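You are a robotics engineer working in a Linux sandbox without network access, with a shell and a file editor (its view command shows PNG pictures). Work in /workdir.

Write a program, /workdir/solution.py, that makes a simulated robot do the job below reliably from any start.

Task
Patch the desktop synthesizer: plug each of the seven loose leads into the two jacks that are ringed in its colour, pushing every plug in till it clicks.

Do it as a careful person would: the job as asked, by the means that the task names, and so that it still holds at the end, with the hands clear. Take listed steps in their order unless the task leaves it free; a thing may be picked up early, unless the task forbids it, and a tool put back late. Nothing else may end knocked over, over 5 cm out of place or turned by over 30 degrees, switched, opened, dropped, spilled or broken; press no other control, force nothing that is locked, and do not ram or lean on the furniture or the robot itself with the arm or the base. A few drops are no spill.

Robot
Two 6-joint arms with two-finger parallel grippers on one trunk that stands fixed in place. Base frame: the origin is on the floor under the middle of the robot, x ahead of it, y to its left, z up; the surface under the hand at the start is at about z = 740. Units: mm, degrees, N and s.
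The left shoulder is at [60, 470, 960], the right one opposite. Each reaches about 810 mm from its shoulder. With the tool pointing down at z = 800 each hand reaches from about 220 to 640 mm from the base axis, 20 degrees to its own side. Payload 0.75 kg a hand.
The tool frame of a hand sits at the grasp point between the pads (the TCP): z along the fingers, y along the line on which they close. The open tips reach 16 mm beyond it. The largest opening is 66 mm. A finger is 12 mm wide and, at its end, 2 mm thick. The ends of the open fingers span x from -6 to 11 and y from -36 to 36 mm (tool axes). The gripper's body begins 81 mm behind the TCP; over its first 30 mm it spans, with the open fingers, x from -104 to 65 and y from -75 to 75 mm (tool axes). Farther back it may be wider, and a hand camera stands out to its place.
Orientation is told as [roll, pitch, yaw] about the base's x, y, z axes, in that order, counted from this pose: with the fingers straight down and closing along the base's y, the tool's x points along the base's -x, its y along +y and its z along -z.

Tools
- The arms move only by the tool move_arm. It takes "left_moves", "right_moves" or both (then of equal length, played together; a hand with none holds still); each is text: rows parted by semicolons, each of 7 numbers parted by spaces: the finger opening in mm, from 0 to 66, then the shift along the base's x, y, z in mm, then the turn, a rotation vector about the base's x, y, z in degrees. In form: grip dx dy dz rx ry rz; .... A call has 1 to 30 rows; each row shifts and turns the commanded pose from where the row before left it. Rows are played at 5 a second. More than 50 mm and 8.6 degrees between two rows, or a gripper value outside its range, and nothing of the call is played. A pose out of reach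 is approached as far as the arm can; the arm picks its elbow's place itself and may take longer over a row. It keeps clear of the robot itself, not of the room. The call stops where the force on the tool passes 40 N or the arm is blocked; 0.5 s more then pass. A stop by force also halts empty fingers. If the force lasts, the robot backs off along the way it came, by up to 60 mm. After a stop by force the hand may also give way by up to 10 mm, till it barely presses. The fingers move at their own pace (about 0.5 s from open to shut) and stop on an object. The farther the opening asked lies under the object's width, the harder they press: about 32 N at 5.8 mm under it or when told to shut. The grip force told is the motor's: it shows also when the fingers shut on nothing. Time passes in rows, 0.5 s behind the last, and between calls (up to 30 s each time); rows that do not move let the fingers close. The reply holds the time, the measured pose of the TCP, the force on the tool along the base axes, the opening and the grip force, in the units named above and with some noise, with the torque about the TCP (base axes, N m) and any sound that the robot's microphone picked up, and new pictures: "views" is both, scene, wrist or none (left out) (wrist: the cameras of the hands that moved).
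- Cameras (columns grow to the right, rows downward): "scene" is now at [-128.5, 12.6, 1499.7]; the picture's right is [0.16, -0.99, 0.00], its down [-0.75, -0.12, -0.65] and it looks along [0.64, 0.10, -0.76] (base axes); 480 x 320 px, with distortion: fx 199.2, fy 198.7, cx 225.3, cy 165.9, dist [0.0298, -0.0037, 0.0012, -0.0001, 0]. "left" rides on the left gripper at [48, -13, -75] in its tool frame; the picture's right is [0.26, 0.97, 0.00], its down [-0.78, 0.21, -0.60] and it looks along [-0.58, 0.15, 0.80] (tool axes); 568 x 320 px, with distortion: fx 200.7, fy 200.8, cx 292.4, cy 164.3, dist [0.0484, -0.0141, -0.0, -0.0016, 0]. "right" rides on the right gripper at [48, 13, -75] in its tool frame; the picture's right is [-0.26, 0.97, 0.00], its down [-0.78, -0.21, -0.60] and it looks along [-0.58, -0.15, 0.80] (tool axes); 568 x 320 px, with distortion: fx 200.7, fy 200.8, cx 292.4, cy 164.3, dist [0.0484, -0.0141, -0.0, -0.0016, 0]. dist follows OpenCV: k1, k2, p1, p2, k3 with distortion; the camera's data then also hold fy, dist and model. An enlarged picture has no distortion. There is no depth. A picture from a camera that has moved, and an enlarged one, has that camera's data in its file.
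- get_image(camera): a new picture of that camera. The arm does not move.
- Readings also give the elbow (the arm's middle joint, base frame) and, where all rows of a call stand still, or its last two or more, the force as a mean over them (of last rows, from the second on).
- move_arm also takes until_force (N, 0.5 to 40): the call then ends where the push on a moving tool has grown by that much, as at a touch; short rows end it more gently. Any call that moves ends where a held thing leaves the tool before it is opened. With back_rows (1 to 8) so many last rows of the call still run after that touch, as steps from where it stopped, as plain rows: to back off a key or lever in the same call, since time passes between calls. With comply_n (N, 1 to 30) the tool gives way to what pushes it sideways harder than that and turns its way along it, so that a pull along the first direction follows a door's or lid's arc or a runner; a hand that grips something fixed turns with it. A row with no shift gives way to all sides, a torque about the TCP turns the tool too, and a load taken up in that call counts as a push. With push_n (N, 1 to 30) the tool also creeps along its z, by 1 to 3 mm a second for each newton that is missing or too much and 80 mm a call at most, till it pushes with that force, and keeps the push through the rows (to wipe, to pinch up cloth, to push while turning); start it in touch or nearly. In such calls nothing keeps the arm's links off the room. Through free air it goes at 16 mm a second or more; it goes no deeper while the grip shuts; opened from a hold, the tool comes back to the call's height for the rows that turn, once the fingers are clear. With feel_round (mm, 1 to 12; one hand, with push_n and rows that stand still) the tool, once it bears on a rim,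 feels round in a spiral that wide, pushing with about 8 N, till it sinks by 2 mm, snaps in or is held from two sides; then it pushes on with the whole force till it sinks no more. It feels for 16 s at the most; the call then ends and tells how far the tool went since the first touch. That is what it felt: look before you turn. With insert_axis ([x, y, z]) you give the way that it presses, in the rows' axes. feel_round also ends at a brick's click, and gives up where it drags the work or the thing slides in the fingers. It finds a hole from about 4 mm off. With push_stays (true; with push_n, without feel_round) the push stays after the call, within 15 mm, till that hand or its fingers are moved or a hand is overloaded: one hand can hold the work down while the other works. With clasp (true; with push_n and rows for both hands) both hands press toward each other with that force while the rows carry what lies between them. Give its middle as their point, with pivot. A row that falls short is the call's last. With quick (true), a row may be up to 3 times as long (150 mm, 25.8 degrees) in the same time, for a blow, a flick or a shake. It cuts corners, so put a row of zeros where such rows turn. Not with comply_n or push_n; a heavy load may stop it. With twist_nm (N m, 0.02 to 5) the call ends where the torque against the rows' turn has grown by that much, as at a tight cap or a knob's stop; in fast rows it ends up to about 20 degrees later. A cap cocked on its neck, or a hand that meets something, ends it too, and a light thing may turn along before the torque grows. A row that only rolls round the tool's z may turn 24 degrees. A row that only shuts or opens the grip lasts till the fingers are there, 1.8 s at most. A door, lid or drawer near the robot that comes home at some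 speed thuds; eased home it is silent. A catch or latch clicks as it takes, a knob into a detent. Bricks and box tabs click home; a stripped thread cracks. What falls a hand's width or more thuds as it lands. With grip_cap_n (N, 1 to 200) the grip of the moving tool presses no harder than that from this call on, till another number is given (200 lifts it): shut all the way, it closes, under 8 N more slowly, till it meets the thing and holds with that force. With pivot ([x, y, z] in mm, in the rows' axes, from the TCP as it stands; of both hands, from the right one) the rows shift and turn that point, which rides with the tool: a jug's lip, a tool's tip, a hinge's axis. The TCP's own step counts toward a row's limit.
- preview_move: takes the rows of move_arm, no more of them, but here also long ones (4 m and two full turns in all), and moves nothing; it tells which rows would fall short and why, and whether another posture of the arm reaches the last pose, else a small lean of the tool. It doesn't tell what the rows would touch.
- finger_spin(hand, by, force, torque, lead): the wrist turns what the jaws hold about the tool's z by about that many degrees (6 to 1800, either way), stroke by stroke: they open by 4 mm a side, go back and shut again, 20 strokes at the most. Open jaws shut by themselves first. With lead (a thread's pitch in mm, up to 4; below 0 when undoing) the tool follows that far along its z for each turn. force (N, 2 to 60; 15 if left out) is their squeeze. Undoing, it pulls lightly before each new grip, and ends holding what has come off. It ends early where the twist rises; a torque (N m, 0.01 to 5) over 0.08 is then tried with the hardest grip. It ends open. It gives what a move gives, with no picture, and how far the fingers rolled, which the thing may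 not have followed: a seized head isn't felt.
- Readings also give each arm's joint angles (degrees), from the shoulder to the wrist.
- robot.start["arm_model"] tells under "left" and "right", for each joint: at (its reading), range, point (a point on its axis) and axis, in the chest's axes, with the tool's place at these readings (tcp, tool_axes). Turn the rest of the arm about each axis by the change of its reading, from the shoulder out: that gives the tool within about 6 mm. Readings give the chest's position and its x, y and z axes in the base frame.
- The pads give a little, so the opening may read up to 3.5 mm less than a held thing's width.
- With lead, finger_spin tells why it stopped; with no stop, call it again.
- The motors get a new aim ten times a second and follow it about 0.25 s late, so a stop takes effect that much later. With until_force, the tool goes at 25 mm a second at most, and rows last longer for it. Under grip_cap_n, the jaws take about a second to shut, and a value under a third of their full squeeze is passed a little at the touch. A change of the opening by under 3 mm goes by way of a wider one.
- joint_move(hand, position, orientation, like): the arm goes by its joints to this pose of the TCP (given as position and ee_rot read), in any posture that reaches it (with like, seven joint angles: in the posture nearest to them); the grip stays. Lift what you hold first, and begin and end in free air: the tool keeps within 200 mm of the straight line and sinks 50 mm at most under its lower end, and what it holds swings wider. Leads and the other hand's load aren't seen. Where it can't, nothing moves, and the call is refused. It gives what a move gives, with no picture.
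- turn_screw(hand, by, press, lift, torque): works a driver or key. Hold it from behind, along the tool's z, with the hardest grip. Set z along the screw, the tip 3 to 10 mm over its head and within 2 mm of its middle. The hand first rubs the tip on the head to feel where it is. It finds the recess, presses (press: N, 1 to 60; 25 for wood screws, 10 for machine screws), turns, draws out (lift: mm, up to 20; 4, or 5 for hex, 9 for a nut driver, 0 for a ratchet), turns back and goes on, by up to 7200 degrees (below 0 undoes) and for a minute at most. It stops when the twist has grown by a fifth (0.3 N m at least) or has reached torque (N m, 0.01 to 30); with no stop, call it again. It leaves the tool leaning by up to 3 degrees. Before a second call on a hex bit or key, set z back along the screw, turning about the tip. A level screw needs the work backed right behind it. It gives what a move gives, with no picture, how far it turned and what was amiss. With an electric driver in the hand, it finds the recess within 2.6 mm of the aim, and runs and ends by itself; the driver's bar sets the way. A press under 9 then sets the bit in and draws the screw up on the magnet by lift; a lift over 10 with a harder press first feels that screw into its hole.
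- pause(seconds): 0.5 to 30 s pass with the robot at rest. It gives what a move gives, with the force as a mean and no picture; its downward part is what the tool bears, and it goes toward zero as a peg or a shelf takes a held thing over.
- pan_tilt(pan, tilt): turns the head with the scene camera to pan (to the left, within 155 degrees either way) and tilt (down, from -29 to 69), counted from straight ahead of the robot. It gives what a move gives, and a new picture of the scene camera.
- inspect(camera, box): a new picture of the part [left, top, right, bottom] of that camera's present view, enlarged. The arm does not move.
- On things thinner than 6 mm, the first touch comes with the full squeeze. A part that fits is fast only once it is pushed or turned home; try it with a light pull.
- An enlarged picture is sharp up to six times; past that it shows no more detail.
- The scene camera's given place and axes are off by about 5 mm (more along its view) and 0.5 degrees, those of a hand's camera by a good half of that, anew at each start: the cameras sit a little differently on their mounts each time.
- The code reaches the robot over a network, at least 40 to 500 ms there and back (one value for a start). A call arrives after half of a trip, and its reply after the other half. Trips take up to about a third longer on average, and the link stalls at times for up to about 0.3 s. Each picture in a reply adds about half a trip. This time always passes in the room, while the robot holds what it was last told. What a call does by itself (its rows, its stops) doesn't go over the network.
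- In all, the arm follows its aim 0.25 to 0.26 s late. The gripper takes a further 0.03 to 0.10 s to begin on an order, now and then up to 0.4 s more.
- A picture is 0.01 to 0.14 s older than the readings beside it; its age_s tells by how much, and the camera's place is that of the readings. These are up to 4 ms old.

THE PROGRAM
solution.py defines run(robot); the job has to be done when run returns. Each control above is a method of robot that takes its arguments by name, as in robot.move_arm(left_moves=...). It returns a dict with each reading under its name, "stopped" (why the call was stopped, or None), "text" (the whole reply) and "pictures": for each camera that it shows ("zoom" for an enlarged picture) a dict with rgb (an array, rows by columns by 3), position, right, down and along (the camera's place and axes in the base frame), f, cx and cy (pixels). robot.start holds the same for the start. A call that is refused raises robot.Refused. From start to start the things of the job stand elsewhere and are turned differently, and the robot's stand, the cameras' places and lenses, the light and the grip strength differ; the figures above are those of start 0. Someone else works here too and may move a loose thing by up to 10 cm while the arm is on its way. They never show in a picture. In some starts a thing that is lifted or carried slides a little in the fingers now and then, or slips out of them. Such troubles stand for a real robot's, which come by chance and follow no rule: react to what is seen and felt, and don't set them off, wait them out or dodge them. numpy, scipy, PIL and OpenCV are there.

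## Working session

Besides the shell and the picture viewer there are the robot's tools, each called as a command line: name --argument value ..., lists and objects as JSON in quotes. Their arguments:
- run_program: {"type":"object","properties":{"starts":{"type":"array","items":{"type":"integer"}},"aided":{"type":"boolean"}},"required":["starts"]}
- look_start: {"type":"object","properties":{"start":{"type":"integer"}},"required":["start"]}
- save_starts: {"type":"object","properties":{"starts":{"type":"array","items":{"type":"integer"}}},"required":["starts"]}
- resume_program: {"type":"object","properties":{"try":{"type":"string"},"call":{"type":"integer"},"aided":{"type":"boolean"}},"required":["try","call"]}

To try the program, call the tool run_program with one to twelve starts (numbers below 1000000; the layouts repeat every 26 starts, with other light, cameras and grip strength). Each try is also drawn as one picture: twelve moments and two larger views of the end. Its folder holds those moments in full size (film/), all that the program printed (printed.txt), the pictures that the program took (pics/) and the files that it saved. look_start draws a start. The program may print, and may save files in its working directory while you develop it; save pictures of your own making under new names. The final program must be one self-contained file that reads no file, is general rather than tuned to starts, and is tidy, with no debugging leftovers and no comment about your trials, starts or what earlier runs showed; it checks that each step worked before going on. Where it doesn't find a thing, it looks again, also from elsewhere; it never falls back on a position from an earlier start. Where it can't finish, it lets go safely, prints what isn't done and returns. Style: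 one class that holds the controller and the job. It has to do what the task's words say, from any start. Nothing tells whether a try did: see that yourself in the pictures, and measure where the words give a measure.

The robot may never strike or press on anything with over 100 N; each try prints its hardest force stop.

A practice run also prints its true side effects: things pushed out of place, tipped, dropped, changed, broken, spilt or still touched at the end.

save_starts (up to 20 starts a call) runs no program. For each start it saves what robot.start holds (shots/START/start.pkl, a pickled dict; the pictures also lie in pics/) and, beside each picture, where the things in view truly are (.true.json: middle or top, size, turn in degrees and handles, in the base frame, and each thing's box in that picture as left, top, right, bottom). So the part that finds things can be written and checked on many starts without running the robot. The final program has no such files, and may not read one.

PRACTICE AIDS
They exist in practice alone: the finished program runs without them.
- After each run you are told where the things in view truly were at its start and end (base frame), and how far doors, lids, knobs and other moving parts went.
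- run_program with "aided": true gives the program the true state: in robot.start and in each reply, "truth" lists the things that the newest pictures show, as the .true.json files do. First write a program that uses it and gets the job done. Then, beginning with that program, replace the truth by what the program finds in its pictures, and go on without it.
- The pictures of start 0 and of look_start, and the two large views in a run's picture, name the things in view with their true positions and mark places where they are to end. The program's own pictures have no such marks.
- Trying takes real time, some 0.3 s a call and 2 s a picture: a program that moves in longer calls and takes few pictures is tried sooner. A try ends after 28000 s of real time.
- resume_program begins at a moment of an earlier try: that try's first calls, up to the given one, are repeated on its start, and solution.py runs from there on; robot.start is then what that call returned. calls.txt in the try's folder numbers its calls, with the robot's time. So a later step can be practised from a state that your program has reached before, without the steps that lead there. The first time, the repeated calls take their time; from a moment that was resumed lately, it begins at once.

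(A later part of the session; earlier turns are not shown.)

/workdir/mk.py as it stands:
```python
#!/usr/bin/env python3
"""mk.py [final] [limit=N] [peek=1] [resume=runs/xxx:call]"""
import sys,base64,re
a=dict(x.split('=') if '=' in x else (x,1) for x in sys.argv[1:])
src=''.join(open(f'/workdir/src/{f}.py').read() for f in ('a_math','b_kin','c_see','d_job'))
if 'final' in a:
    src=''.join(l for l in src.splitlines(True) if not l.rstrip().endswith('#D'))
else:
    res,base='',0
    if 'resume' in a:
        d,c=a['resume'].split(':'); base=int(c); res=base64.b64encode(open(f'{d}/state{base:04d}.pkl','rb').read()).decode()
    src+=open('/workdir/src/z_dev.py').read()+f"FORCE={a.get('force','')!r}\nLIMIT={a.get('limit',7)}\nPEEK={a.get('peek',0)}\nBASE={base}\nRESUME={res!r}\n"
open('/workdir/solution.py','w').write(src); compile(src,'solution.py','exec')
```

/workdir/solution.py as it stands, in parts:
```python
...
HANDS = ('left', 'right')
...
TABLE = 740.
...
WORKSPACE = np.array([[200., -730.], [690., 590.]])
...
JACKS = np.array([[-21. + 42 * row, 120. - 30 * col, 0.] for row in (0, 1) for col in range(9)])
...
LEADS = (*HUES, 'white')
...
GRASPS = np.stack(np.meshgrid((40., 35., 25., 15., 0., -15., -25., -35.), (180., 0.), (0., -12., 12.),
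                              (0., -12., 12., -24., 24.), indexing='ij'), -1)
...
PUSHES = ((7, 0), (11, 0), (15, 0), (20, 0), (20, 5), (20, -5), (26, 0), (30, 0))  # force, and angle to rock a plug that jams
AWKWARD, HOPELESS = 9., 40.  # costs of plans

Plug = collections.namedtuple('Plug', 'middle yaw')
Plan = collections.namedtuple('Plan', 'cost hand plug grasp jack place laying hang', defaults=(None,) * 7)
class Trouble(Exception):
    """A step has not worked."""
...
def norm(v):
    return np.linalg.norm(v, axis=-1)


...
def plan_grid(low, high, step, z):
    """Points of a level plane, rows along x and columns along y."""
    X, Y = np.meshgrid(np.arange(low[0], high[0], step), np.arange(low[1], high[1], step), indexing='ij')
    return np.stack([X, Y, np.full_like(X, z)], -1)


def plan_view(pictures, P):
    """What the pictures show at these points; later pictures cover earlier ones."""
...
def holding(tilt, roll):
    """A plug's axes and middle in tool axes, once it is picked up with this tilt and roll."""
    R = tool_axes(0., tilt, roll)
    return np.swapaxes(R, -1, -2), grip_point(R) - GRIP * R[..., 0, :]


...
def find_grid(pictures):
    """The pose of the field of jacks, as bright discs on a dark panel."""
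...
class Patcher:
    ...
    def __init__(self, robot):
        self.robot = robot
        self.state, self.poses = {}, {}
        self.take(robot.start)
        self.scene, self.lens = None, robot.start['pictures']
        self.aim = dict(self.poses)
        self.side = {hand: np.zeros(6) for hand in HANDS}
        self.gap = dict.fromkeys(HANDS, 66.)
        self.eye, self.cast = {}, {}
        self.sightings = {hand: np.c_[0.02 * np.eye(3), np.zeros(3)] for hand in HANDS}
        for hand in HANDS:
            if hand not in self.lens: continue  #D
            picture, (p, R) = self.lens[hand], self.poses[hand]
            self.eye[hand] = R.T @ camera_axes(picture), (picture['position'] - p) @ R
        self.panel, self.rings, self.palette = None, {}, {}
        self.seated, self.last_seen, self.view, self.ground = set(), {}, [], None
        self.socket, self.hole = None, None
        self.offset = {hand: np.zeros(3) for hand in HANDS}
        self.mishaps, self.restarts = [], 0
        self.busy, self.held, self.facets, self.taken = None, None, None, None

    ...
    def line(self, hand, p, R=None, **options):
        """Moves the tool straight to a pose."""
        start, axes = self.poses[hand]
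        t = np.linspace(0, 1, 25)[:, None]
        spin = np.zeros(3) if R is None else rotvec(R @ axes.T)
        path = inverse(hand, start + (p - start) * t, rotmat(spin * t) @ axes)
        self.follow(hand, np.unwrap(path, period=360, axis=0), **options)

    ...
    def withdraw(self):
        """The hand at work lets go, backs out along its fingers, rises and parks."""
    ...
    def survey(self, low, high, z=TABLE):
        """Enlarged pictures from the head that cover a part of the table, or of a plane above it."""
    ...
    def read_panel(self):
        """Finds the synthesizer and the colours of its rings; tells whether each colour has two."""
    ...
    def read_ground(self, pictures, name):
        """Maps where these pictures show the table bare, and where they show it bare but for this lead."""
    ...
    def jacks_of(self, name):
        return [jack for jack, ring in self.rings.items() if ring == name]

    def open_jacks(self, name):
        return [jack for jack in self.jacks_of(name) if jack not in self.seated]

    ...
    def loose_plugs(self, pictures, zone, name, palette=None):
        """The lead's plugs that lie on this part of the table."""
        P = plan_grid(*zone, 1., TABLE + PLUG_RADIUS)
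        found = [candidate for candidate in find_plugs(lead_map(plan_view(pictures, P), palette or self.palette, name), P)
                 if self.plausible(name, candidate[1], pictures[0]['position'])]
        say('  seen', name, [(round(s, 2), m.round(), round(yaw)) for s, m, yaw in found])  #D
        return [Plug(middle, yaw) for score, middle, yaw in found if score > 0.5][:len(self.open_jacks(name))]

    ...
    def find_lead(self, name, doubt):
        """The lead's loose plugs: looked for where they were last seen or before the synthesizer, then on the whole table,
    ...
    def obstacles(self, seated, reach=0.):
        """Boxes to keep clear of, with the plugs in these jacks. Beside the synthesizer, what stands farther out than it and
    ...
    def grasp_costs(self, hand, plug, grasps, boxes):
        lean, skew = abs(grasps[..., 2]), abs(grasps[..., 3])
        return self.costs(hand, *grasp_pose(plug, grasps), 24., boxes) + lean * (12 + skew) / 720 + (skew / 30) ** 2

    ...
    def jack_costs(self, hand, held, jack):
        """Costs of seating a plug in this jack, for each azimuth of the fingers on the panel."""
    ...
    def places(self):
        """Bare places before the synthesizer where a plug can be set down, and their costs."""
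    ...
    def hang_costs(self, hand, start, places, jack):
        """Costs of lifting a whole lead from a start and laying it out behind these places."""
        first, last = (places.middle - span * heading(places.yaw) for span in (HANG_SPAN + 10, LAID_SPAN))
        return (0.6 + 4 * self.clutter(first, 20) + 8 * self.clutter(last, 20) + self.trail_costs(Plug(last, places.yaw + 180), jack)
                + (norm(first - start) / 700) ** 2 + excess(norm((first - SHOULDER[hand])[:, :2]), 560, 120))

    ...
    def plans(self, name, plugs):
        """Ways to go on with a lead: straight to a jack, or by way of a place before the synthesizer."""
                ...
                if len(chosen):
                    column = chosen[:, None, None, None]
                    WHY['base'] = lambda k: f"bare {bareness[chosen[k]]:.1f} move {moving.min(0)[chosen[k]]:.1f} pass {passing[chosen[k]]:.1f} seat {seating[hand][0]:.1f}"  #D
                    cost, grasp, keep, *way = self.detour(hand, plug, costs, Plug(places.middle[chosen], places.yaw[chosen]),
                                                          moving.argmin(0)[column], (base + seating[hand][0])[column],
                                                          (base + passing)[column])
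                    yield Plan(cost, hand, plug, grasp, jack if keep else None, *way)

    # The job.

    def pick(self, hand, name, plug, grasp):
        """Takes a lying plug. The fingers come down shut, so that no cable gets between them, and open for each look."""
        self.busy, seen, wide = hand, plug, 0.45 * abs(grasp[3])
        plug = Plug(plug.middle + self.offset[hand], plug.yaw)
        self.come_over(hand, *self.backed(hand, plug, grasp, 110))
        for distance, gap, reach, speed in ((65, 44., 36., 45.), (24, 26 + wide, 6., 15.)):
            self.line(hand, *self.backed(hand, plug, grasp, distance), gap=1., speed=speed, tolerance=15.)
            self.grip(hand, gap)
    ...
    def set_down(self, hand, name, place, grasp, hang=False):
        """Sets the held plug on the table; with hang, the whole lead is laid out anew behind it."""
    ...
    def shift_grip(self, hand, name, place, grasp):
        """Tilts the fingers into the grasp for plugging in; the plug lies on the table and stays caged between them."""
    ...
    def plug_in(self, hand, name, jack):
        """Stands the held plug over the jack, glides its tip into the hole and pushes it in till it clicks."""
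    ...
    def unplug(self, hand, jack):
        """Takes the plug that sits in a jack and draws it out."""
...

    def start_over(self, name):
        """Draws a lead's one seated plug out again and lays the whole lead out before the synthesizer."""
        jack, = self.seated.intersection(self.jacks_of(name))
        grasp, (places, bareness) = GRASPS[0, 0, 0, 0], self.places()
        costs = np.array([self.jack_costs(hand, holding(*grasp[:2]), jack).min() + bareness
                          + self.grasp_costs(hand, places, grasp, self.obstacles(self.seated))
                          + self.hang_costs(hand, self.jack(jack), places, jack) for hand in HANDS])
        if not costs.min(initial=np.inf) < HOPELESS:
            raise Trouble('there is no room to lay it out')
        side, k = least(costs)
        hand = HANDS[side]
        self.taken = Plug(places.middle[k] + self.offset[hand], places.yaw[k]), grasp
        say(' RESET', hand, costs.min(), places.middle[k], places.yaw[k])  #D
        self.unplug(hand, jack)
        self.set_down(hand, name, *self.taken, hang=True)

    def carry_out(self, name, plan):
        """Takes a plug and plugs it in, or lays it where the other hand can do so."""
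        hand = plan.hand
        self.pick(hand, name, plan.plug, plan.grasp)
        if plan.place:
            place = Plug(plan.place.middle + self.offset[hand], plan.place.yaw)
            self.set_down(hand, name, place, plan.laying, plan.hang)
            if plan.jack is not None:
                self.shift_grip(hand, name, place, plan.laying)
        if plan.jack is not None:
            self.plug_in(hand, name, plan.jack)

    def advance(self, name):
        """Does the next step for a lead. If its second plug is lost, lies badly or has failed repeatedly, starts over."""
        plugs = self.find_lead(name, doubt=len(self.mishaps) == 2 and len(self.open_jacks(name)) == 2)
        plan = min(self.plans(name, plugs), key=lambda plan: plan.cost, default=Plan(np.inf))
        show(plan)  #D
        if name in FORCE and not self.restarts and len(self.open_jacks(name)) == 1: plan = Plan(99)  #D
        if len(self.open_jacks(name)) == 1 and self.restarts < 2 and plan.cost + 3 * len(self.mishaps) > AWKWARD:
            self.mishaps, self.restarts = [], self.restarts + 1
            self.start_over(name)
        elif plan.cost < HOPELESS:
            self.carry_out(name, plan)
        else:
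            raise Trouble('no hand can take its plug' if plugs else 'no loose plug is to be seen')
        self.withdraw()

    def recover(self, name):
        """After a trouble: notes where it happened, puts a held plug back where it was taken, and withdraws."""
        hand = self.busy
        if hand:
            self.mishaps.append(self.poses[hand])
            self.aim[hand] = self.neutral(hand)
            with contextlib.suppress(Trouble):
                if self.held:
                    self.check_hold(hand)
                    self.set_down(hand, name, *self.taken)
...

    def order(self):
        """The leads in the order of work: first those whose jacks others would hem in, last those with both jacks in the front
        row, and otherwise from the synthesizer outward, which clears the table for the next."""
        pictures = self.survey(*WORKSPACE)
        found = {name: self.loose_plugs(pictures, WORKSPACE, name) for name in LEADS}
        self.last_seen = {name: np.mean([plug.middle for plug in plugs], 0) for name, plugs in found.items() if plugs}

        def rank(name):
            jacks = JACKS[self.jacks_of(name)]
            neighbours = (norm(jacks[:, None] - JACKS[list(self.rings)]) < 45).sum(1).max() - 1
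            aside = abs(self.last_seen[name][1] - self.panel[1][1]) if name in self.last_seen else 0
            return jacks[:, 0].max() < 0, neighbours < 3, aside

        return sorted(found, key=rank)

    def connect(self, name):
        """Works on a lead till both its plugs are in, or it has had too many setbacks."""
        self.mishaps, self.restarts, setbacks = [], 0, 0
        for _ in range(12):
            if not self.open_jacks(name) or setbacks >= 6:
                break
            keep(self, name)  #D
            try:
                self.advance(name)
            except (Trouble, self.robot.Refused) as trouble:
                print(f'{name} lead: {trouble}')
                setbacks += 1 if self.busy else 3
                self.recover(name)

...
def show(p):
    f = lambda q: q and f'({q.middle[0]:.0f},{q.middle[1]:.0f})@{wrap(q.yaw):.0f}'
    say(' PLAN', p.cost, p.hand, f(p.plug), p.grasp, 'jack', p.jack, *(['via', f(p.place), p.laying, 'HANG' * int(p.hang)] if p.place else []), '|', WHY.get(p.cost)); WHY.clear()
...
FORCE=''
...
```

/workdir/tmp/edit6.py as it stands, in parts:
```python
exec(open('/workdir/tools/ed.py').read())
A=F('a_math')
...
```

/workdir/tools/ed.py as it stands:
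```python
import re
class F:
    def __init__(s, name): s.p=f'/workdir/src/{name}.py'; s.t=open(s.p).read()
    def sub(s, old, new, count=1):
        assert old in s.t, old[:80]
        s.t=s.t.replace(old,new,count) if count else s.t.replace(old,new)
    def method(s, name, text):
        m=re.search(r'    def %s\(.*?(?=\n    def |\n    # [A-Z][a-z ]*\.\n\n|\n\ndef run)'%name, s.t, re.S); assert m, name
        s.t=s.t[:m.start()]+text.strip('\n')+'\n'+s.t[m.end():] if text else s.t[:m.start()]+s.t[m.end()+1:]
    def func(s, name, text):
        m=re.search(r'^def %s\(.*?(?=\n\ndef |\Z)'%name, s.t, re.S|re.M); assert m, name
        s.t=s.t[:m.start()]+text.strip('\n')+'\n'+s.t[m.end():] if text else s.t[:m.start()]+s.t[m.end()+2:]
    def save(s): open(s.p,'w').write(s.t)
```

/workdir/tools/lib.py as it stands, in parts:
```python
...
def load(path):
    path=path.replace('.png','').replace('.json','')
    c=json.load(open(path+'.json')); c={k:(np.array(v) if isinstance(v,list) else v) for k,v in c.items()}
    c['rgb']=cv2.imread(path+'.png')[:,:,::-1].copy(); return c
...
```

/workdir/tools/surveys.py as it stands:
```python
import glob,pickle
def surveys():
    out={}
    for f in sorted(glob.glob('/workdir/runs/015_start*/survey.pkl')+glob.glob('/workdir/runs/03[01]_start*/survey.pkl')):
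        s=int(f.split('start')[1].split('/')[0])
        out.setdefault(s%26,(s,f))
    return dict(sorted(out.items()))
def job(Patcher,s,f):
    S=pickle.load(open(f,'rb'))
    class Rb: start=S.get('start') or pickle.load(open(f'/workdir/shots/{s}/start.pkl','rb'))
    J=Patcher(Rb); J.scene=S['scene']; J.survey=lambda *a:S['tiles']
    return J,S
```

```bash
cd /workdir; grep -c ===== tmp/p1.txt tmp/p2.txt; sed 's/ PLAN//; s/  */ /g; s/\. / /g; s/\.\]/]/g' tmp/p1.txt | cut -d'|' -f1 | head -150
```

```text
tmp/p1.txt:11
tmp/p2.txt:10
===== 0 [446 -14] ['blue', 'orange', 'purple', 'yellow', 'white', 'red', 'green']
blue 2
 1.8 right (347,-65)@70 [ 15 180 0 0] jack 14 via (319,70)@98 [ 15 180 0 0] HANG 
 1.1 right (355,-203)@-82 [ 40 180 0 0] jack 3 
orange 2
 2.6 left (365,366)@-30 [ 35 180 0 -12] jack 12 via (312,-107)@-98 [ 35 180 0 0] HANG 
 1.0 right (348,165)@82 [ 35 180 -12 0] jack 15 
purple 2
 3.1 left (509,237)@25 [ 40 180 0 -12] jack 6 via (304,-159)@-98 [ 40 180 0 0] HANG 
 0.3 right (340,114)@82 [ 35 180 0 0] jack 16 
yellow 2
 2.5 left (329,260)@-25 [ 0 180 0 12] jack 10 via (356,251)@82 [ 0 180 0 0] HANG 
 3.1 right (320,-21)@-98 [ 0 180 0 0] jack 13 via (335,-54)@-52 [ 0 180 0 0] 
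white 2
 3.5 right (399,-367)@-162 [-35 0 -12 0] jack None via (324,-81)@112 [-35 0 0 0] HANG 
 0.3 right (324,-81)@112 [ 40 180 0 0] jack 17 
 1.5 right (429,-335)@-68 [ 40 180 0 0] jack 8 
red 2
 6.9 right (483,-456)@-157 [-35 0 -12 0] jack None via (379,-275)@-82 [-35 0 12 0] HANG 
 2.5 left (344,-2)@98 [ 0 180 0 0] jack 0 via (352,276)@82 [ 0 180 0 0] HANG 
 1.5 left (316,4)@-98 [ 40 180 0 12] jack 11 
green 2
 4.1 right (471,-229)@-154 [-15 180 0 12] jack 5 via (314,-6)@98 [-15 180 0 0] HANG 
 1.9 right (361,-245)@-109 [ 35 180 0 24] jack 1 
===== 1 [438 -46] ['blue', 'orange', 'purple', 'yellow', 'white', 'red', 'green']
blue 2
 1.8 right (314,-80)@70 [ 15 180 0 12] jack 14 via (341,82)@88 [ 15 180 0 0] HANG 
 1.1 right (334,-193)@-92 [ 40 180 0 0] jack 3 
orange 2
 2.0 left (351,390)@27 [ 25 180 0 12] jack 12 via (292,-92)@-106 [ 25 180 0 0] HANG 
 3.3 left (370,171)@74 [ 40 180 0 -12] jack 15 
purple 2
 2.7 left (418,170)@-20 [ 40 180 0 0] jack 6 via (305,-168)@-92 [ 40 180 0 0] HANG 
 1.0 right (324,83)@116 [ 35 180 0 -24] jack 16 
yellow 2
 1.9 left (497,291)@-20 [ 40 180 0 12] jack 10 
 5.4 left (482,255)@-20 [ 15 180 0 12] jack None via (358,156)@74 [ 15 180 0 0] 
 1.2 right (358,156)@74 [ 40 180 0 0] jack 13 
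white 2
 1.6 right (283,-403)@-170 [ 15 180 0 0] jack 17 via (291,-117)@118 [ 15 180 0 0] HANG 
 1.3 right (422,-359)@-62 [ 40 180 0 0] jack 8 
red 2
 5.4 right (359,-491)@-150 [-15 180 0 12] jack 0 via (331,-293)@-92 [-15 180 0 0] HANG 
 2.7 left (339,-18)@88 [ 0 180 0 0] jack 11 via (298,133)@104 [ 0 180 0 0] 
green 2
 4.3 right (399,-286)@160 [-15 0 0 0] jack None via (294,8)@104 [-15 0 0 0] HANG 
 1.5 right (294,8)@104 [ 40 180 0 0] jack 5 
 1.8 right (359,-260)@-76 [ 40 180 0 24] jack 1 
===== 2 [476 -4] ['blue', 'orange', 'purple', 'white', 'yellow', 'red', 'green']
blue 2
 0.7 right (337,70)@110 [ 40 180 0 -12] jack 14 
 2.0 right (374,87)@110 [ 40 180 0 -24] jack 3 
orange 2
 1.9 left (472,392)@10 [ 40 180 0 0] jack 12 via (332,-58)@-104 [ 40 180 0 0] HANG 
 2.3 left (397,210)@76 [ 40 180 0 -12] jack 15 
purple 2
 3.0 left (472,273)@20 [ 40 180 0 0] jack 6 via (304,-134)@-104 [ 40 180 0 0] HANG 
 0.3 right (369,134)@76 [ 35 180 0 0] jack 16 
white 2
 1.5 right (332,-268)@-170 [ 0 180 0 0] jack 17 via (345,18)@92 [ 0 180 0 0] HANG 
 3.0 right (353,-257)@-88 [ 40 180 0 0] jack 8 
yellow 2
 1.8 left (374,319)@13 [ 35 180 0 12] jack 10 via (345,18)@-104 [ 35 180 0 0] HANG 
 2.4 left (410,285)@76 [ 40 180 0 0] jack 13 
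red 2
 5.0 right (361,-406)@-170 [ 0 180 0 12] jack 0 via (309,-308)@-104 [ 0 180 0 0] HANG 
 3.7 left (373,-41)@76 [ 0 180 -12 0] jack 11 via (326,167)@106 [ 0 180 0 0] 
green 2
 3.1 right (374,-144)@160 [ 0 180 0 0] jack 5 via (317,-58)@122 [ 0 180 0 0] 
 2.5 right (360,-181)@160 [ 0 180 0 0] jack 1 via (319,-133)@152 [ 0 180 0 0] 
===== 3 [464 2] ['blue', 'orange', 'purple', 'yellow', 'white', 'red', 'green']
blue 2
 1.1 left (328,115)@50 [ 40 180 0 12] jack 14 
 1.1 left (360,92)@52 [ 40 180 0 0] jack 3 
orange 2
 2.9 left (349,403)@-30 [ 0 180 0 -12] jack 12 via (320,-52)@-104 [ 0 180 0 0] HANG 
 1.4 left (385,216)@76 [ 40 180 0 -12] jack 15 
purple 2
 2.7 left (454,234)@0 [ 40 180 0 0] jack 6 via (338,-151)@-88 [ 40 180 0 0] HANG 
 0.6 right (331,124)@92 [ 40 180 0 0] jack 16 
yellow 2
 1.5 left (395,351)@-10 [ 40 180 0 12] jack 10 
 3.6 left (398,285)@114 [ 0 180 -12 0] jack 13 via (359,199)@92 [ 0 180 0 0] 
white 2
 1.5 right (336,-386)@150 [ 0 180 0 0] jack 17 via (334,-1)@92 [ 0 180 0 0] HANG 
 1.0 right (341,-276)@-88 [ 40 180 0 0] jack 8 
red 2
 6.0 right (464,-394)@170 [-25 0 12 0] jack None via (372,-301)@-88 [-25 0 0 0] HANG 
 2.2 right (372,-301)@-88 [ 40 180 0 0] jack 0 
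 3.5 left (365,-26)@92 [ 0 180 -12 0] jack 11 via (315,148)@106 [ 0 180 0 0] 
green 2
 4.7 right (457,-288)@-180 [-15 0 0 0] jack None via (318,23)@106 [-15 0 -12 0] HANG 
 1.6 right (318,23)@106 [ 40 180 0 0] jack 5 
 1.3 right (396,-240)@-74 [ 40 180 0 12] jack 1 
===== 4 [460 -80] ['blue', 'orange', 'purple', 'white', 'yellow', 'red', 'green']
blue 2
 0.3 right (324,-46)@100 [ 40 180 0 0] jack 14 
 1.9 right (362,-34)@104 [ 40 180 0 -24] jack 3 
orange 2
 2.3 left (367,258)@10 [ 25 180 0 12] jack 12 via (311,-115)@-111 [ 25 180 0 0] HANG 
 1.2 right (409,142)@69 [ 40 180 0 -24] jack 15 
purple 2
 3.0 right (351,104)@0 [ 15 180 12 24] jack 16 via (322,-292)@-96 [ 15 180 0 0] HANG 
 1.1 right (351,-18)@84 [ 40 180 0 0] jack 6 
white 2
 1.7 right (346,-336)@171 [ 0 180 -12 0] jack 17 via (325,-267)@129 [ 0 180 0 0] 
 3.1 right (348,-376)@-180 [ 0 180 0 0] jack 8 via (334,-318)@-96 [ 0 180 0 0] 
yellow 2
 0.8 left (530,284)@10 [ 40 180 0 0] jack 10 
 4.8 left (529,214)@79 [ 15 180 -12 -12] jack None via (381,129)@84 [ 15 180 0 0] 
 1.1 right (381,129)@84 [ 40 180 0 0] jack 13 
red 2
 4.6 right (365,-573)@150 [ 15 180 -12 -24] jack 0 via (361,81)@84 [ 15 180 0 0] HANG 
 2.7 left (356,-146)@-117 [ 35 180 12 24] jack 11 
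green 2
 5.8 right (469,-352)@-170 [-15 0 12 0] jack None via (324,10)@99 [-15 0 -12 0] HANG 
 1.5 right (324,10)@99 [ 40 180 0 0] jack 5 
 1.8 right (367,-262)@-81 [ 35 180 12 12] jack 1 
===== 5 [410 -12] ['blue', 'orange', 'purple', 'yellow', 'white', 'red', 'green']
blue 2
 1.0 right (273,9)@100 [ 40 180 0 0] jack 14 
 2.0 right (314,16)@100 [ 40 180 0 -12] jack 3 
orange 2
 0.7 left (441,295)@10 [ 40 180 0 0] jack 12 
 2.7 left (445,226)@87 [ 15 180 0 -12] jack 15 via (322,145)@86 [ 15 180 0 0] 
purple 2
 3.2 left (363,218)@10 [ 15 180 0 0] jack 6 via (288,-103)@-94 [ 15 180 0 0] HANG 
 1.0 right (322,130)@107 [ 35 180 0 -24] jack 16 
yellow 2
 0.4 left (507,340)@10 [ 40 180 0 0] jack 10 
 4.0 left (505,275)@71 [ 15 180 -12 0] jack 13 via (358,218)@56 [ 15 180 0 0] 
white 2
 1.7 right (290,-342)@-170 [ 0 180 0 0] jack 17 via (291,-53)@100 [ 0 180 0 0] HANG 
 2.5 right (342,-323)@-80 [ 40 180 0 12] jack 8 
red 2
 6.2 right (317,-450)@-160 [ 0 0 0 12] jack None via (297,-179)@-94 [0 0 0 0] HANG 
 1.9 left (297,-179)@-94 [ 40 180 0 12] jack 11 
 1.5 left (318,96)@86 [ 35 180 0 -12] jack 0 
green 2
 5.4 right (418,-224)@-156 [-15 180 0 12] jack 5 via (336,-257)@-80 [-15 180 0 0] HANG 
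 2.2 right (285,13)@100 [ 40 180 0 -12] jack 1 
===== 6 [ 492 -102] ['blue', 'orange', 'purple', 'white', 'yellow', 'red', 'green']
blue 2
 0.9 right (359,-58)@90 [ 40 180 0 0] jack 14 
 2.0 right (399,-57)@90 [ 40 180 0 -12] jack 3 
orange 2
 2.5 left (550,282)@0 [ 40 180 0 12] jack 12 via (377,-127)@-90 [ 40 180 0 0] HANG 
 2.8 left (403,107)@122 [ 0 180 0 0] jack None via (392,48)@90 [ 0 180 0 0] 
 0.2 right (392,48)@90 [ 40 180 0 0] jack 15 
purple 2
```

```bash
cd /workdir && sleep 100; cat tmp/p1.txt tmp/p2.txt | awk '/=====/{print; next} /^[a-z]+ [01]$/{print "   only", $0} /^[a-z]+ [0-9]/{n=$1} /PLAN/{ if ($2+0>6.5 || $2=="inf") print "  ", n, $0}' | sed 's/  */ /g; s/\. / /g' | cut -c1-210; sed -n '/===== 19/,/===== 20/p' tmp/p2.txt | sed 's/  */ /g; s/\. / /g' | cut -c1-200
```

```text
===== 0 [446 -14.] ['blue', 'orange', 'purple', 'yellow', 'white', 'red', 'green']
 red PLAN 6.9 right (483,-456)@-157 [-35 0 -12 0.] jack None via (379,-275)@-82 [-35 0 12 0.] HANG | pick 0.2 reach 0.0 travel 0.1 lay 0.2 turn 0.9 bare 0.0 move 3.4 pass 2.6 seat 1.1
===== 1 [438 -46.] ['blue', 'orange', 'purple', 'yellow', 'white', 'red', 'green']
===== 2 [476 -4.] ['blue', 'orange', 'purple', 'white', 'yellow', 'red', 'green']
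===== 3 [464 2.] ['blue', 'orange', 'purple', 'yellow', 'white', 'red', 'green']
===== 4 [460 -80.] ['blue', 'orange', 'purple', 'white', 'yellow', 'red', 'green']
===== 5 [410 -12.] ['blue', 'orange', 'purple', 'yellow', 'white', 'red', 'green']
===== 6 [ 492 -102.] ['blue', 'orange', 'purple', 'white', 'yellow', 'red', 'green']
===== 7 [ 448 -120.] ['blue', 'orange', 'purple', 'white', 'yellow', 'red', 'green']
 purple PLAN 68.4 left (426,28)@92 [-35 0 12 0.] jack None via (342,-53)@94 [-35 0 0 0.] | pick 65.5 reach 0.0 travel 0.0 lay 0.1 turn inf bare 0.2 move 0.5 pass 1.6 seat inf
===== 8 [446 -60.] ['blue', 'orange', 'purple', 'yellow', 'white', 'red', 'green']
===== 9 [452 -16.] ['blue', 'orange', 'purple', 'white', 'yellow', 'red', 'green']
 red PLAN 6.6 right (465,-420)@-170 [-35 0 -12 0.] jack None via (326,-254)@-96 [-35 0 0 0.] HANG | pick 0.4 reach 0.0 travel 0.0 lay 0.0 turn 0.3 bare 0.1 move 3.0 pass 2.6 seat 1.1
===== 10 [430 114.] ['blue', 'orange', 'yellow', 'purple', 'white', 'red', 'green']
 red PLAN 9.8 right (363,-384)@-170 [-35 0 -12 12.] jack None via (330,-161)@-90 [-35 0 0 0.] HANG | pick 0.6 reach 0.0 travel 0.1 lay 0.0 turn 0.1 bare 0.1 move 6.3 pass 2.4 seat inf
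 green PLAN 6.8 right (457,-134)@-180 [-35 0 0 0.] jack None via (330,-161)@-90 [-35 0 0 0.] HANG | pick 0.0 reach 0.0 travel 0.6 lay 0.0 turn 0.1 bare 0.1 move 3.5 pass 2.6 seat 2.0
===== 11 [410 40.] ['blue', 'orange', 'purple', 'yellow', 'white', 'red', 'green']
===== 12 [412 -10.] ['blue', 'orange', 'purple', 'yellow', 'white', 'red', 'green']
===== 13 [ 528 -110.] ['blue', 'orange', 'purple', 'white', 'yellow', 'red', 'green']
===== 14 [ 514 -114.] ['blue', 'orange', 'purple', 'yellow', 'white', 'red', 'green']
===== 15 [388 20.] ['blue', 'orange', 'yellow', 'purple', 'white', 'red', 'green']
 red PLAN 7.0 right (336,-412)@170 [-15 0 12 -12.] jack None via (302,-162)@-86 [-15 0 0 0.] HANG | pick 0.6 reach 0.0 travel 1.3 lay 0.0 turn 8.5 bare 0.0 move 2.9 pass 2.5 seat 5.9
===== 16 [500 -28.] ['blue', 'orange', 'purple', 'yellow', 'white', 'red', 'green']
===== 17 [498 -8.] ['blue', 'orange', 'purple', 'yellow', 'white', 'red', 'green']
 red PLAN 7.1 right (441,-456)@170 [-35 0 12 0.] jack None via (370,-271)@-96 [-35 0 0 0.] HANG | pick 0.2 reach 0.0 travel 1.2 lay 0.0 turn 0.1 bare 0.0 move 3.3 pass 2.6 seat 1.1
===== 18 [452 0.] ['blue', 'orange', 'white', 'purple', 'yellow', 'red', 'green']
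 purple PLAN 7.2 right (335,123)@119 [ 35 180 0 -24.] jack 16 | pick 0.7 trail 0.0 seat [6.3 6.5]
===== 19 [ 346 -116.] ['blue', 'orange', 'purple', 'white', 'yellow', 'red', 'green']
 only blue 1
 blue PLAN 12.3 right (246,-29)@100 [ 0 180 12 0.] jack 14 via (237,-286)@117 [ 0 180 12 0.] HANG | pick 2.3 reach 0.0 travel 0.0 lay 1.8 turn 1.8 bare 0.7 move 6.7 pass 3.2 seat 0.1
 blue PLAN 10.3 right (363,-357)@-91 [ 15 180 0 24.] jack 3 via (238,-261)@117 [ 15 180 12 0.] | pick 2.9 reach 0.0 travel 0.6 lay 1.4 turn 1.4 bare 0.7 move 3.4 pass 3.5 seat 0.9
 orange PLAN 14.6 left (390,122)@84 [ 15 180 0 -12.] jack 15 via (253,14)@-108 [ 15 180 -12 0.] | pick 1.2 reach 0.0 travel 0.8 lay 2.8 turn 2.8 bare 0.5 move 4.0 pass 7.4 seat 4.8
 purple PLAN 12.6 right (315,119)@-20 [25 0 12 24.] jack None via (238,-261)@117 [25 0 12 0.] HANG | pick 3.9 reach 0.0 travel 1.3 lay 0.9 turn 0.9 bare 0.7 move 3.4 pass 2.8 seat 0.2
 purple PLAN 10.3 right (363,-417)@-90 [ 25 180 12 24.] jack 6 via (238,-261)@117 [ 25 180 12 0.] | pick 3.2 reach 0.0 travel 0.4 lay 1.3 turn 1.3 bare 0.7 move 3.2 pass 3.6 seat 1.0
 white PLAN 8.2 right (245,-386)@150 [ 25 0 0 -12.] jack None via (238,-261)@117 [25 0 12 0.] HANG | pick 2.3 reach 0.0 travel 0.0 lay 0.9 turn 0.9 bare 0.7 move 1.1 pass 2.8 seat 0.2
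 red PLAN 28.8 right (328,-638)@-160 [ 0 0 12 24.] jack None via (238,-261)@117 [ 0 0 12 0.] HANG | pick 3.3 reach 0.0 travel 1.2 lay 9.5 turn 9.5 bare 0.7 move 10.4 pass 4.0 seat 1.4
 red PLAN 7.4 right (363,-506)@-63 [ 40 180 0 0.] jack 0 | pick 0.0 trail 6.4 seat [1 1.1]
 red PLAN 20.5 right (262,-193)@-109 [ 40 180 -12 24.] jack 11 | pick 19.0 trail 0.0 seat [1.4 1.9]
 green PLAN 11.9 right (376,-320)@-180 [ 15 180 12 0.] jack 5 via (237,-286)@117 [ 15 180 12 0.] HANG | pick 3.4 reach 0.0 travel 0.1 lay 1.4 turn 1.8 bare 0.7 move 4.2 pass 4.4 seat 1.4
 green PLAN 8.7 right (344,-354)@-84 [ 35 180 12 24.] jack 1 | pick 7.6 trail 0.0 seat [1 1.1]
===== 20 [ 438 -100.] ['blue', 'orange', 'purple', 'yellow', 'white', 'red', 'green']
===== 21 [440 -60.] ['blue', 'orange', 'yellow', 'purple', 'white', 'red', 'green']
===== 22 [404 30.] ['blue', 'orange', 'purple', 'white', 'yellow', 'red', 'green']
===== 23 [388 -16.] ['blue', 'orange', 'purple', 'white', 'yellow', 'red', 'green']
===== 24 [458 108.] ['blue', 'orange', 'purple', 'yellow', 'white', 'red', 'green']
 red PLAN 7.7 right (385,-368)@170 [-35 0 0 0.] jack None via (337,-158)@-94 [-35 0 0 0.] HANG | pick 0.0 reach 0.0 travel 1.4 lay 0.0 turn 0.2 bare 0.1 move 4.1 pass 2.6 seat inf
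===== 25 [478 -82.] ['blue', 'orange', 'purple', 'yellow', 'white', 'red', 'green']
===== 19 [ 346 -116.] ['blue', 'orange', 'purple', 'white', 'yellow', 'red', 'green']
blue 1
 PLAN 12.3 right (246,-29)@100 [ 0 180 12 0.] jack 14 via (237,-286)@117 [ 0 180 12 0.] HANG | pick 2.3 reach 0.0 travel 0.0 lay 1.8 turn 1.8 bare 0.7 move 6.7 pass 3.2 seat 0.1
 PLAN 10.3 right (363,-357)@-91 [ 15 180 0 24.] jack 3 via (238,-261)@117 [ 15 180 12 0.] | pick 2.9 reach 0.0 travel 0.6 lay 1.4 turn 1.4 bare 0.7 move 3.4 pass 3.5 seat 0.9
orange 2
 PLAN 2.8 left (396,284)@10 [ 40 180 0 0.] jack 12 | pick 0.0 trail 2.5 seat [0.3 0.4]
 PLAN 14.6 left (390,122)@84 [ 15 180 0 -12.] jack 15 via (253,14)@-108 [ 15 180 -12 0.] | pick 1.2 reach 0.0 travel 0.8 lay 2.8 turn 2.8 bare 0.5 move 4.0 pass 7.4 seat 4.8
purple 2
 PLAN 12.6 right (315,119)@-20 [25 0 12 24.] jack None via (238,-261)@117 [25 0 12 0.] HANG | pick 3.9 reach 0.0 travel 1.3 lay 0.9 turn 0.9 bare 0.7 move 3.4 pass 2.8 seat 0.2
 PLAN 3.1 right (238,-261)@117 [ 35 180 12 0.] jack 16 | pick 0.7 trail 1.9 seat [0.2 0.5]
 PLAN 10.3 right (363,-417)@-90 [ 25 180 12 24.] jack 6 via (238,-261)@117 [ 25 180 12 0.] | pick 3.2 reach 0.0 travel 0.4 lay 1.3 turn 1.3 bare 0.7 move 3.2 pass 3.6 seat 1.0
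white 2
 PLAN 8.2 right (245,-386)@150 [ 25 0 0 -12.] jack None via (238,-261)@117 [25 0 12 0.] HANG | pick 2.3 reach 0.0 travel 0.0 lay 0.9 turn 0.9 bare 0.7 move 1.1 pass 2.8 seat 0.2
 PLAN 1.4 right (238,-261)@117 [ 35 180 12 0.] jack 17 | pick 0.7 trail 0.3 seat [0.2 0.4]
 PLAN 4.2 right (363,-447)@-89 [ 35 180 12 24.] jack 8 | pick 2.9 trail 0.0 seat [1 1.3]
yellow 2
 PLAN 0.3 left (430,156)@10 [ 40 180 0 0.] jack 10 | pick 0.0 trail 0.1 seat [0.2 0.4]
 PLAN 6.5 left (436,116)@10 [ 25 180 0 0.] jack None via (319,136)@57 [ 25 180 0 0.] | pick 0.0 reach 0.0 travel 0.1 lay 0.0 turn 2.0 bare 0.0 move 0.9 pass 5.1 seat 6.7
 PLAN 2.8 right (319,136)@57 [ 35 180 0 0.] jack 13 | pick 1.5 trail 0.0 seat [0.9 1.3]
red 2
 PLAN 28.8 right (328,-638)@-160 [ 0 0 12 24.] jack None via (238,-261)@117 [ 0 0 12 0.] HANG | pick 3.3 reach 0.0 travel 1.2 lay 9.5 turn 9.5 bare 0.7 move 10.4 pass 4.0 seat 1.4
 PLAN 7.4 right (363,-506)@-63 [ 40 180 0 0.] jack 0 | pick 0.0 trail 6.4 seat [1 1.1]
 PLAN 20.5 right (262,-193)@-109 [ 40 180 -12 24.] jack 11 | pick 19.0 trail 0.0 seat [1.4 1.9]
green 2
 PLAN 11.9 right (376,-320)@-180 [ 15 180 12 0.] jack 5 via (237,-286)@117 [ 15 180 12 0.] HANG | pick 3.4 reach 0.0 travel 0.1 lay 1.4 turn 1.8 bare 0.7 move 4.2 pass 4.4 seat 1.4
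 PLAN 8.7 right (344,-354)@-84 [ 35 180 12 24.] jack 1 | pick 7.6 trail 0.0 seat [1 1.1]
===== 20 [ 438 -100.] ['blue', 'orange', 'purple', 'yellow', 'white', 'red', 'green']
```

```bash
cd /workdir && cat > tmp/edit7.py <<'EOF'
exec(open('/workdir/tools/ed.py').read())
A=F('a_math')
A.sub("AWKWARD, HOPELESS = 9., 40.  # costs of plans\n","HOPELESS = 40.  # a plan that costs more is not tried\n")
A.save()
D=F('d_job')
D.method('start_over','')
D.sub("    # The job.\n",'''    def restarts(self, name):
        """Ways to draw a lead's one seated plug out again and lay the whole lead out anew. They grow cheaper with each
        mishap of the other plug, and dearer each time that one is taken."""
        grasp, (places, bareness) = GRASPS[0, 0, 0, 0], self.places()
        for hand, jack in itertools.product(HANDS, self.seated.intersection(self.jacks_of(name))):
            costs = (7 + 4 * self.unplugged - 3 * len(self.mishaps) + self.jack_costs(hand, holding(*grasp[:2]), jack).min()
                     + bareness + self.grasp_costs(hand, places, grasp, self.obstacles(self.seated))
                     + self.hang_costs(hand, self.jack(jack), places, jack))
            for k in np.argsort(costs)[:1]:
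                yield Plan(costs[k], hand, None, grasp, None, Plug(places.middle[k], places.yaw[k]), grasp, True)

    # The job.
''')
D.sub("self.mishaps, self.restarts = [], 0\n","self.mishaps, self.unplugged = [], 0\n")
D.sub("self.mishaps, self.restarts, setbacks = [], 0, 0","self.mishaps, self.unplugged, setbacks = [], 0, 0")
D.method('carry_out','')
D.method('advance','''
    def advance(self, name):
        """Does the next step for a lead: plugs in one end, or lays the lead where that can be done."""
        plugs = self.find_lead(name, doubt=len(self.mishaps) == 2)
        if name in FORCE and not self.unplugged and len(self.open_jacks(name)) == 1: plugs = []  #D
        plan = min([*self.plans(name, plugs), *self.restarts(name)], key=lambda plan: plan.cost, default=Plan(np.inf))
        show(plan)  #D
        if not plan.cost < HOPELESS:
            raise Trouble('no hand can take its plug' if plugs else 'no loose plug is to be seen')
        hand = plan.hand
        place = plan.place and Plug(plan.place.middle + self.offset[hand], plan.place.yaw)
        if plan.plug:
            self.pick(hand, name, plan.plug, plan.grasp)
        else:
            self.mishaps, self.unplugged, self.taken = [], self.unplugged + 1, (place, plan.laying)
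            self.unplug(hand, *self.seated.intersection(self.jacks_of(name)))
        if place:
            self.set_down(hand, name, place, plan.laying, plan.hang)
            if plan.jack is not None:
                self.shift_grip(hand, name, place, plan.laying)
        if plan.jack is not None:
            self.plug_in(hand, name, plan.jack)
        self.withdraw()
''')
D.method('order','''
    def order(self):
        """The leads in the order of work: what lies before the synthesizer, then those whose jacks others would hem in, then
        each side from the synthesizer outward, which clears the table for the next; last those of the front row alone."""
        pictures = self.survey(*WORKSPACE)
        found = {name: self.loose_plugs(pictures, WORKSPACE, name) for name in LEADS}
        self.last_seen = {name: np.mean([plug.middle for plug in plugs], 0) for name, plugs in found.items() if plugs}

        def rank(name):
            jacks = JACKS[self.jacks_of(name)]
            neighbours = (norm(jacks[:, None] - JACKS[list(self.rings)]) < 45).sum(1).max() - 1
            aside = (self.last_seen.get(name, self.panel[1]) - self.panel[1])[1]
            return jacks[:, 0].max() < 0, abs(aside) > 160, neighbours < 3, aside < 0, abs(aside)

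        return sorted(found, key=rank)
''')
D.save()
EOF
python3 tmp/edit7.py && ./mk.py && cat > tools/t_ground.py <<'EOF'
import sys,pickle,time
exec(open('/workdir/solution.py').read()); exec(open('/workdir/tools/surveys.py').read())
def say(*a): pass
ALL=surveys(); ims=[]
for L in map(int,sys.argv[1:]):
    J,S=job(Patcher,*ALL[L]); J.read_panel(); print(L,J.order())
    J.read_ground(S['tiles'],'blue')
    v=plan_view(S['tiles'],plan_grid(*WORKSPACE,1.,TABLE+4))[::-1,::-1,::-1].astype(np.uint8)
    g=cv2.resize((J.ground[::-1,::-1,1]*255).astype(np.uint8),v.shape[1::-1])
    ims+=[v,np.dstack([g]*3)]
cv2.imwrite('tmp/a.png',np.vstack(ims))
EOF
python3 tools/t_ground.py 19
```

```text
19 ['blue', 'orange', 'purple', 'yellow', 'white', 'red', 'green']
```

View /workdir/tmp/a.png

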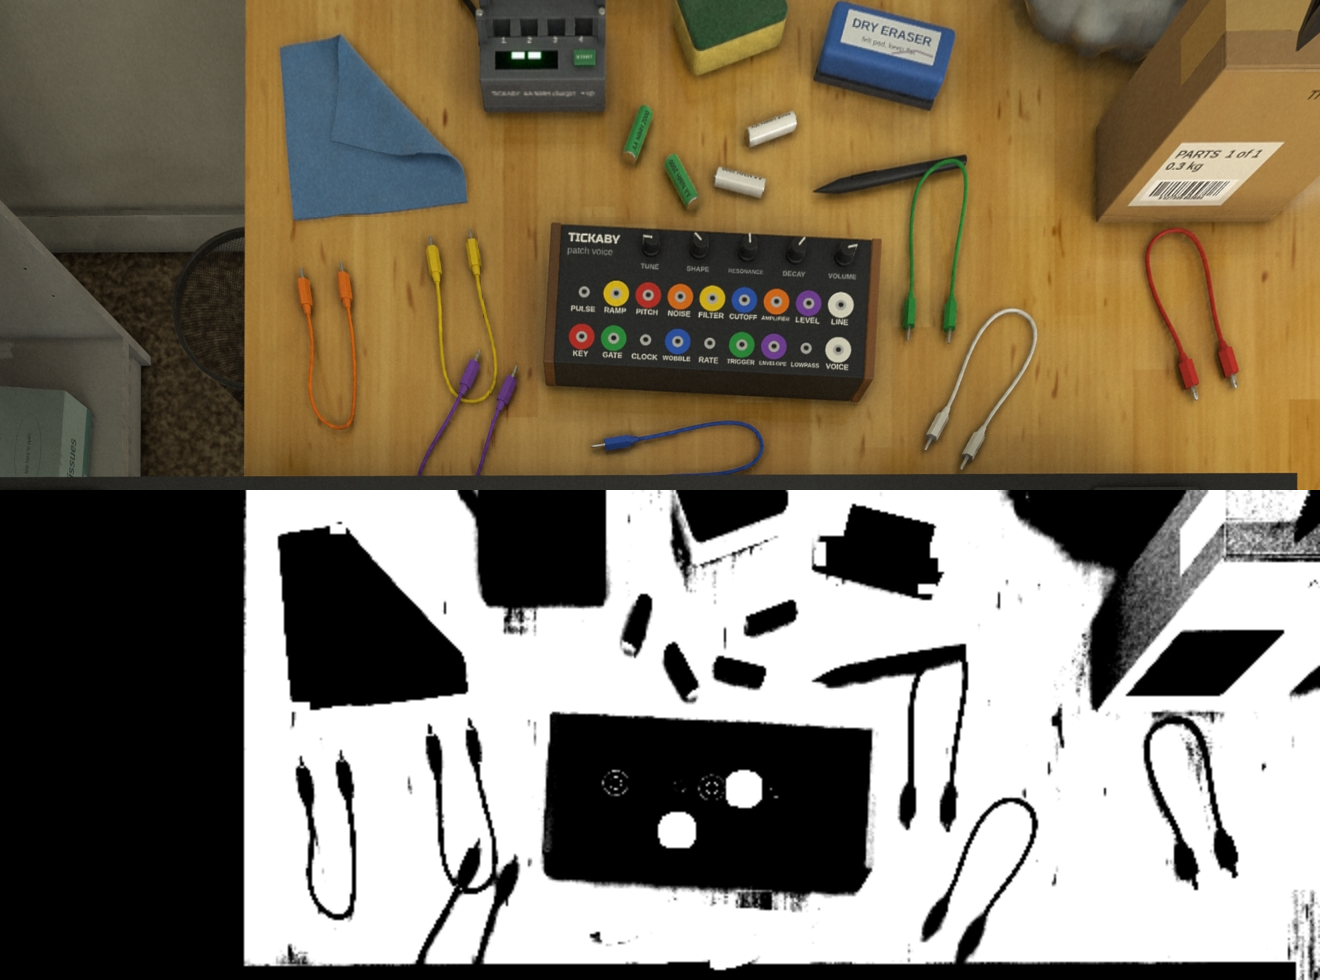

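```bash
cd /workdir && cat > tools/t_tall.py <<'EOF'
import sys,pickle,json,numpy as np
exec(open('/workdir/tools/surveys.py').read())
first=True
for L,(s,f) in surveys().items():
    S=pickle.load(open(f,'rb'))
    T=S.get('truth') or json.load(open(f'shots/{s}/pics/000_scene.true.json'))
    if isinstance(T,dict): T=T.get('things') or list(T.values())[0]
    if first: print([(t['name'],{k:v for k,v in t.items() if k not in('name','box')}) for t in T if 'box' in t['name'] or 'synth' in t['name']], sorted(set(t['name'] for t in T))); first=False
    c=lambda t:np.array(t.get('centre') or t.get('top') or t.get('middle'),float)
    syn=c([t for t in T if 'synth' in t['name']][0])
    out=[]
    for t in T:
        if 'size' in t and t['size'][2]>45 and 'synth' not in t['name'] and 'plug' not in t['name'] and 740<c(t)[2]<1100 and abs(c(t)[1]-syn[1])>150 and c(t)[0]-syn[0]<260 and c(t)[0]>250:
            a=np.radians(t.get('yaw',0)); hx=abs(np.cos(a))*t['size'][0]/2+abs(np.sin(a))*t['size'][1]/2
            out.append(f"{t['name'][:9]} x{c(t)[0]-hx-syn[0]:.0f} y{c(t)[1]-syn[1]:.0f} h{t['size'][2]:.0f}")
    P=np.array([c(t)-syn for t in T if 'plug' in t['name']])
    print(L,syn[:2],'plugs L %.0f R %.0f'%(P[P[:,1]>0,0].max(),P[P[:,1]<0,0].max()),out)
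EOF
python3 tools/t_tall.py 2>&1 | cut -c1-600
```

```text
[] ['blue bay lead', 'blue jack plug', 'green bay lead', 'green jack plug', 'orange bay lead', 'orange jack plug', 'purple bay lead', 'purple jack plug', 'red jack plug', 'yellow bay lead', 'yellow jack plug']
Traceback (most recent call last):
  File "/workdir/tools/t_tall.py", line 10, in <module>
    syn=c([t for t in T if 'synth' in t['name']][0])
          ~~~~~~~~~~~~~~~~~~~~~~~~~~~~~~~~~~~~~~^^^
IndexError: list index out of range
```

```bash
cd /workdir && cat > tools/t_tall.py <<'EOF'
import sys,pickle,time
exec(open('/workdir/solution.py').read()); exec(open('/workdir/tools/surveys.py').read())
def say(*a): pass
ims=[]
for L,(s,f) in surveys().items():
    J,S=job(Patcher,s,f); pan=find_grid(S['tiles'])
    v=plan_view(S['tiles'],plan_grid(*WORKSPACE,3.,TABLE+4))[::-1,::-1,::-1].astype(np.uint8).copy()
    for x,c in ((pan[1][0]+20,(0,255,0)),(440,(255,0,255))):
        r=int((690-x)/3); cv2.line(v,(0,r),(500,r),c,1)
    cv2.putText(v,str(L),(3,15),0,0.5,(255,255,255),2); ims.append(v)
ims+=[ims[0]*0]*2
cv2.imwrite('tmp/a.png',np.vstack([np.hstack(ims[i:i+4]) for i in range(0,28,4)]))
EOF
python3 tools/t_tall.py
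```

```text
(no output)
```

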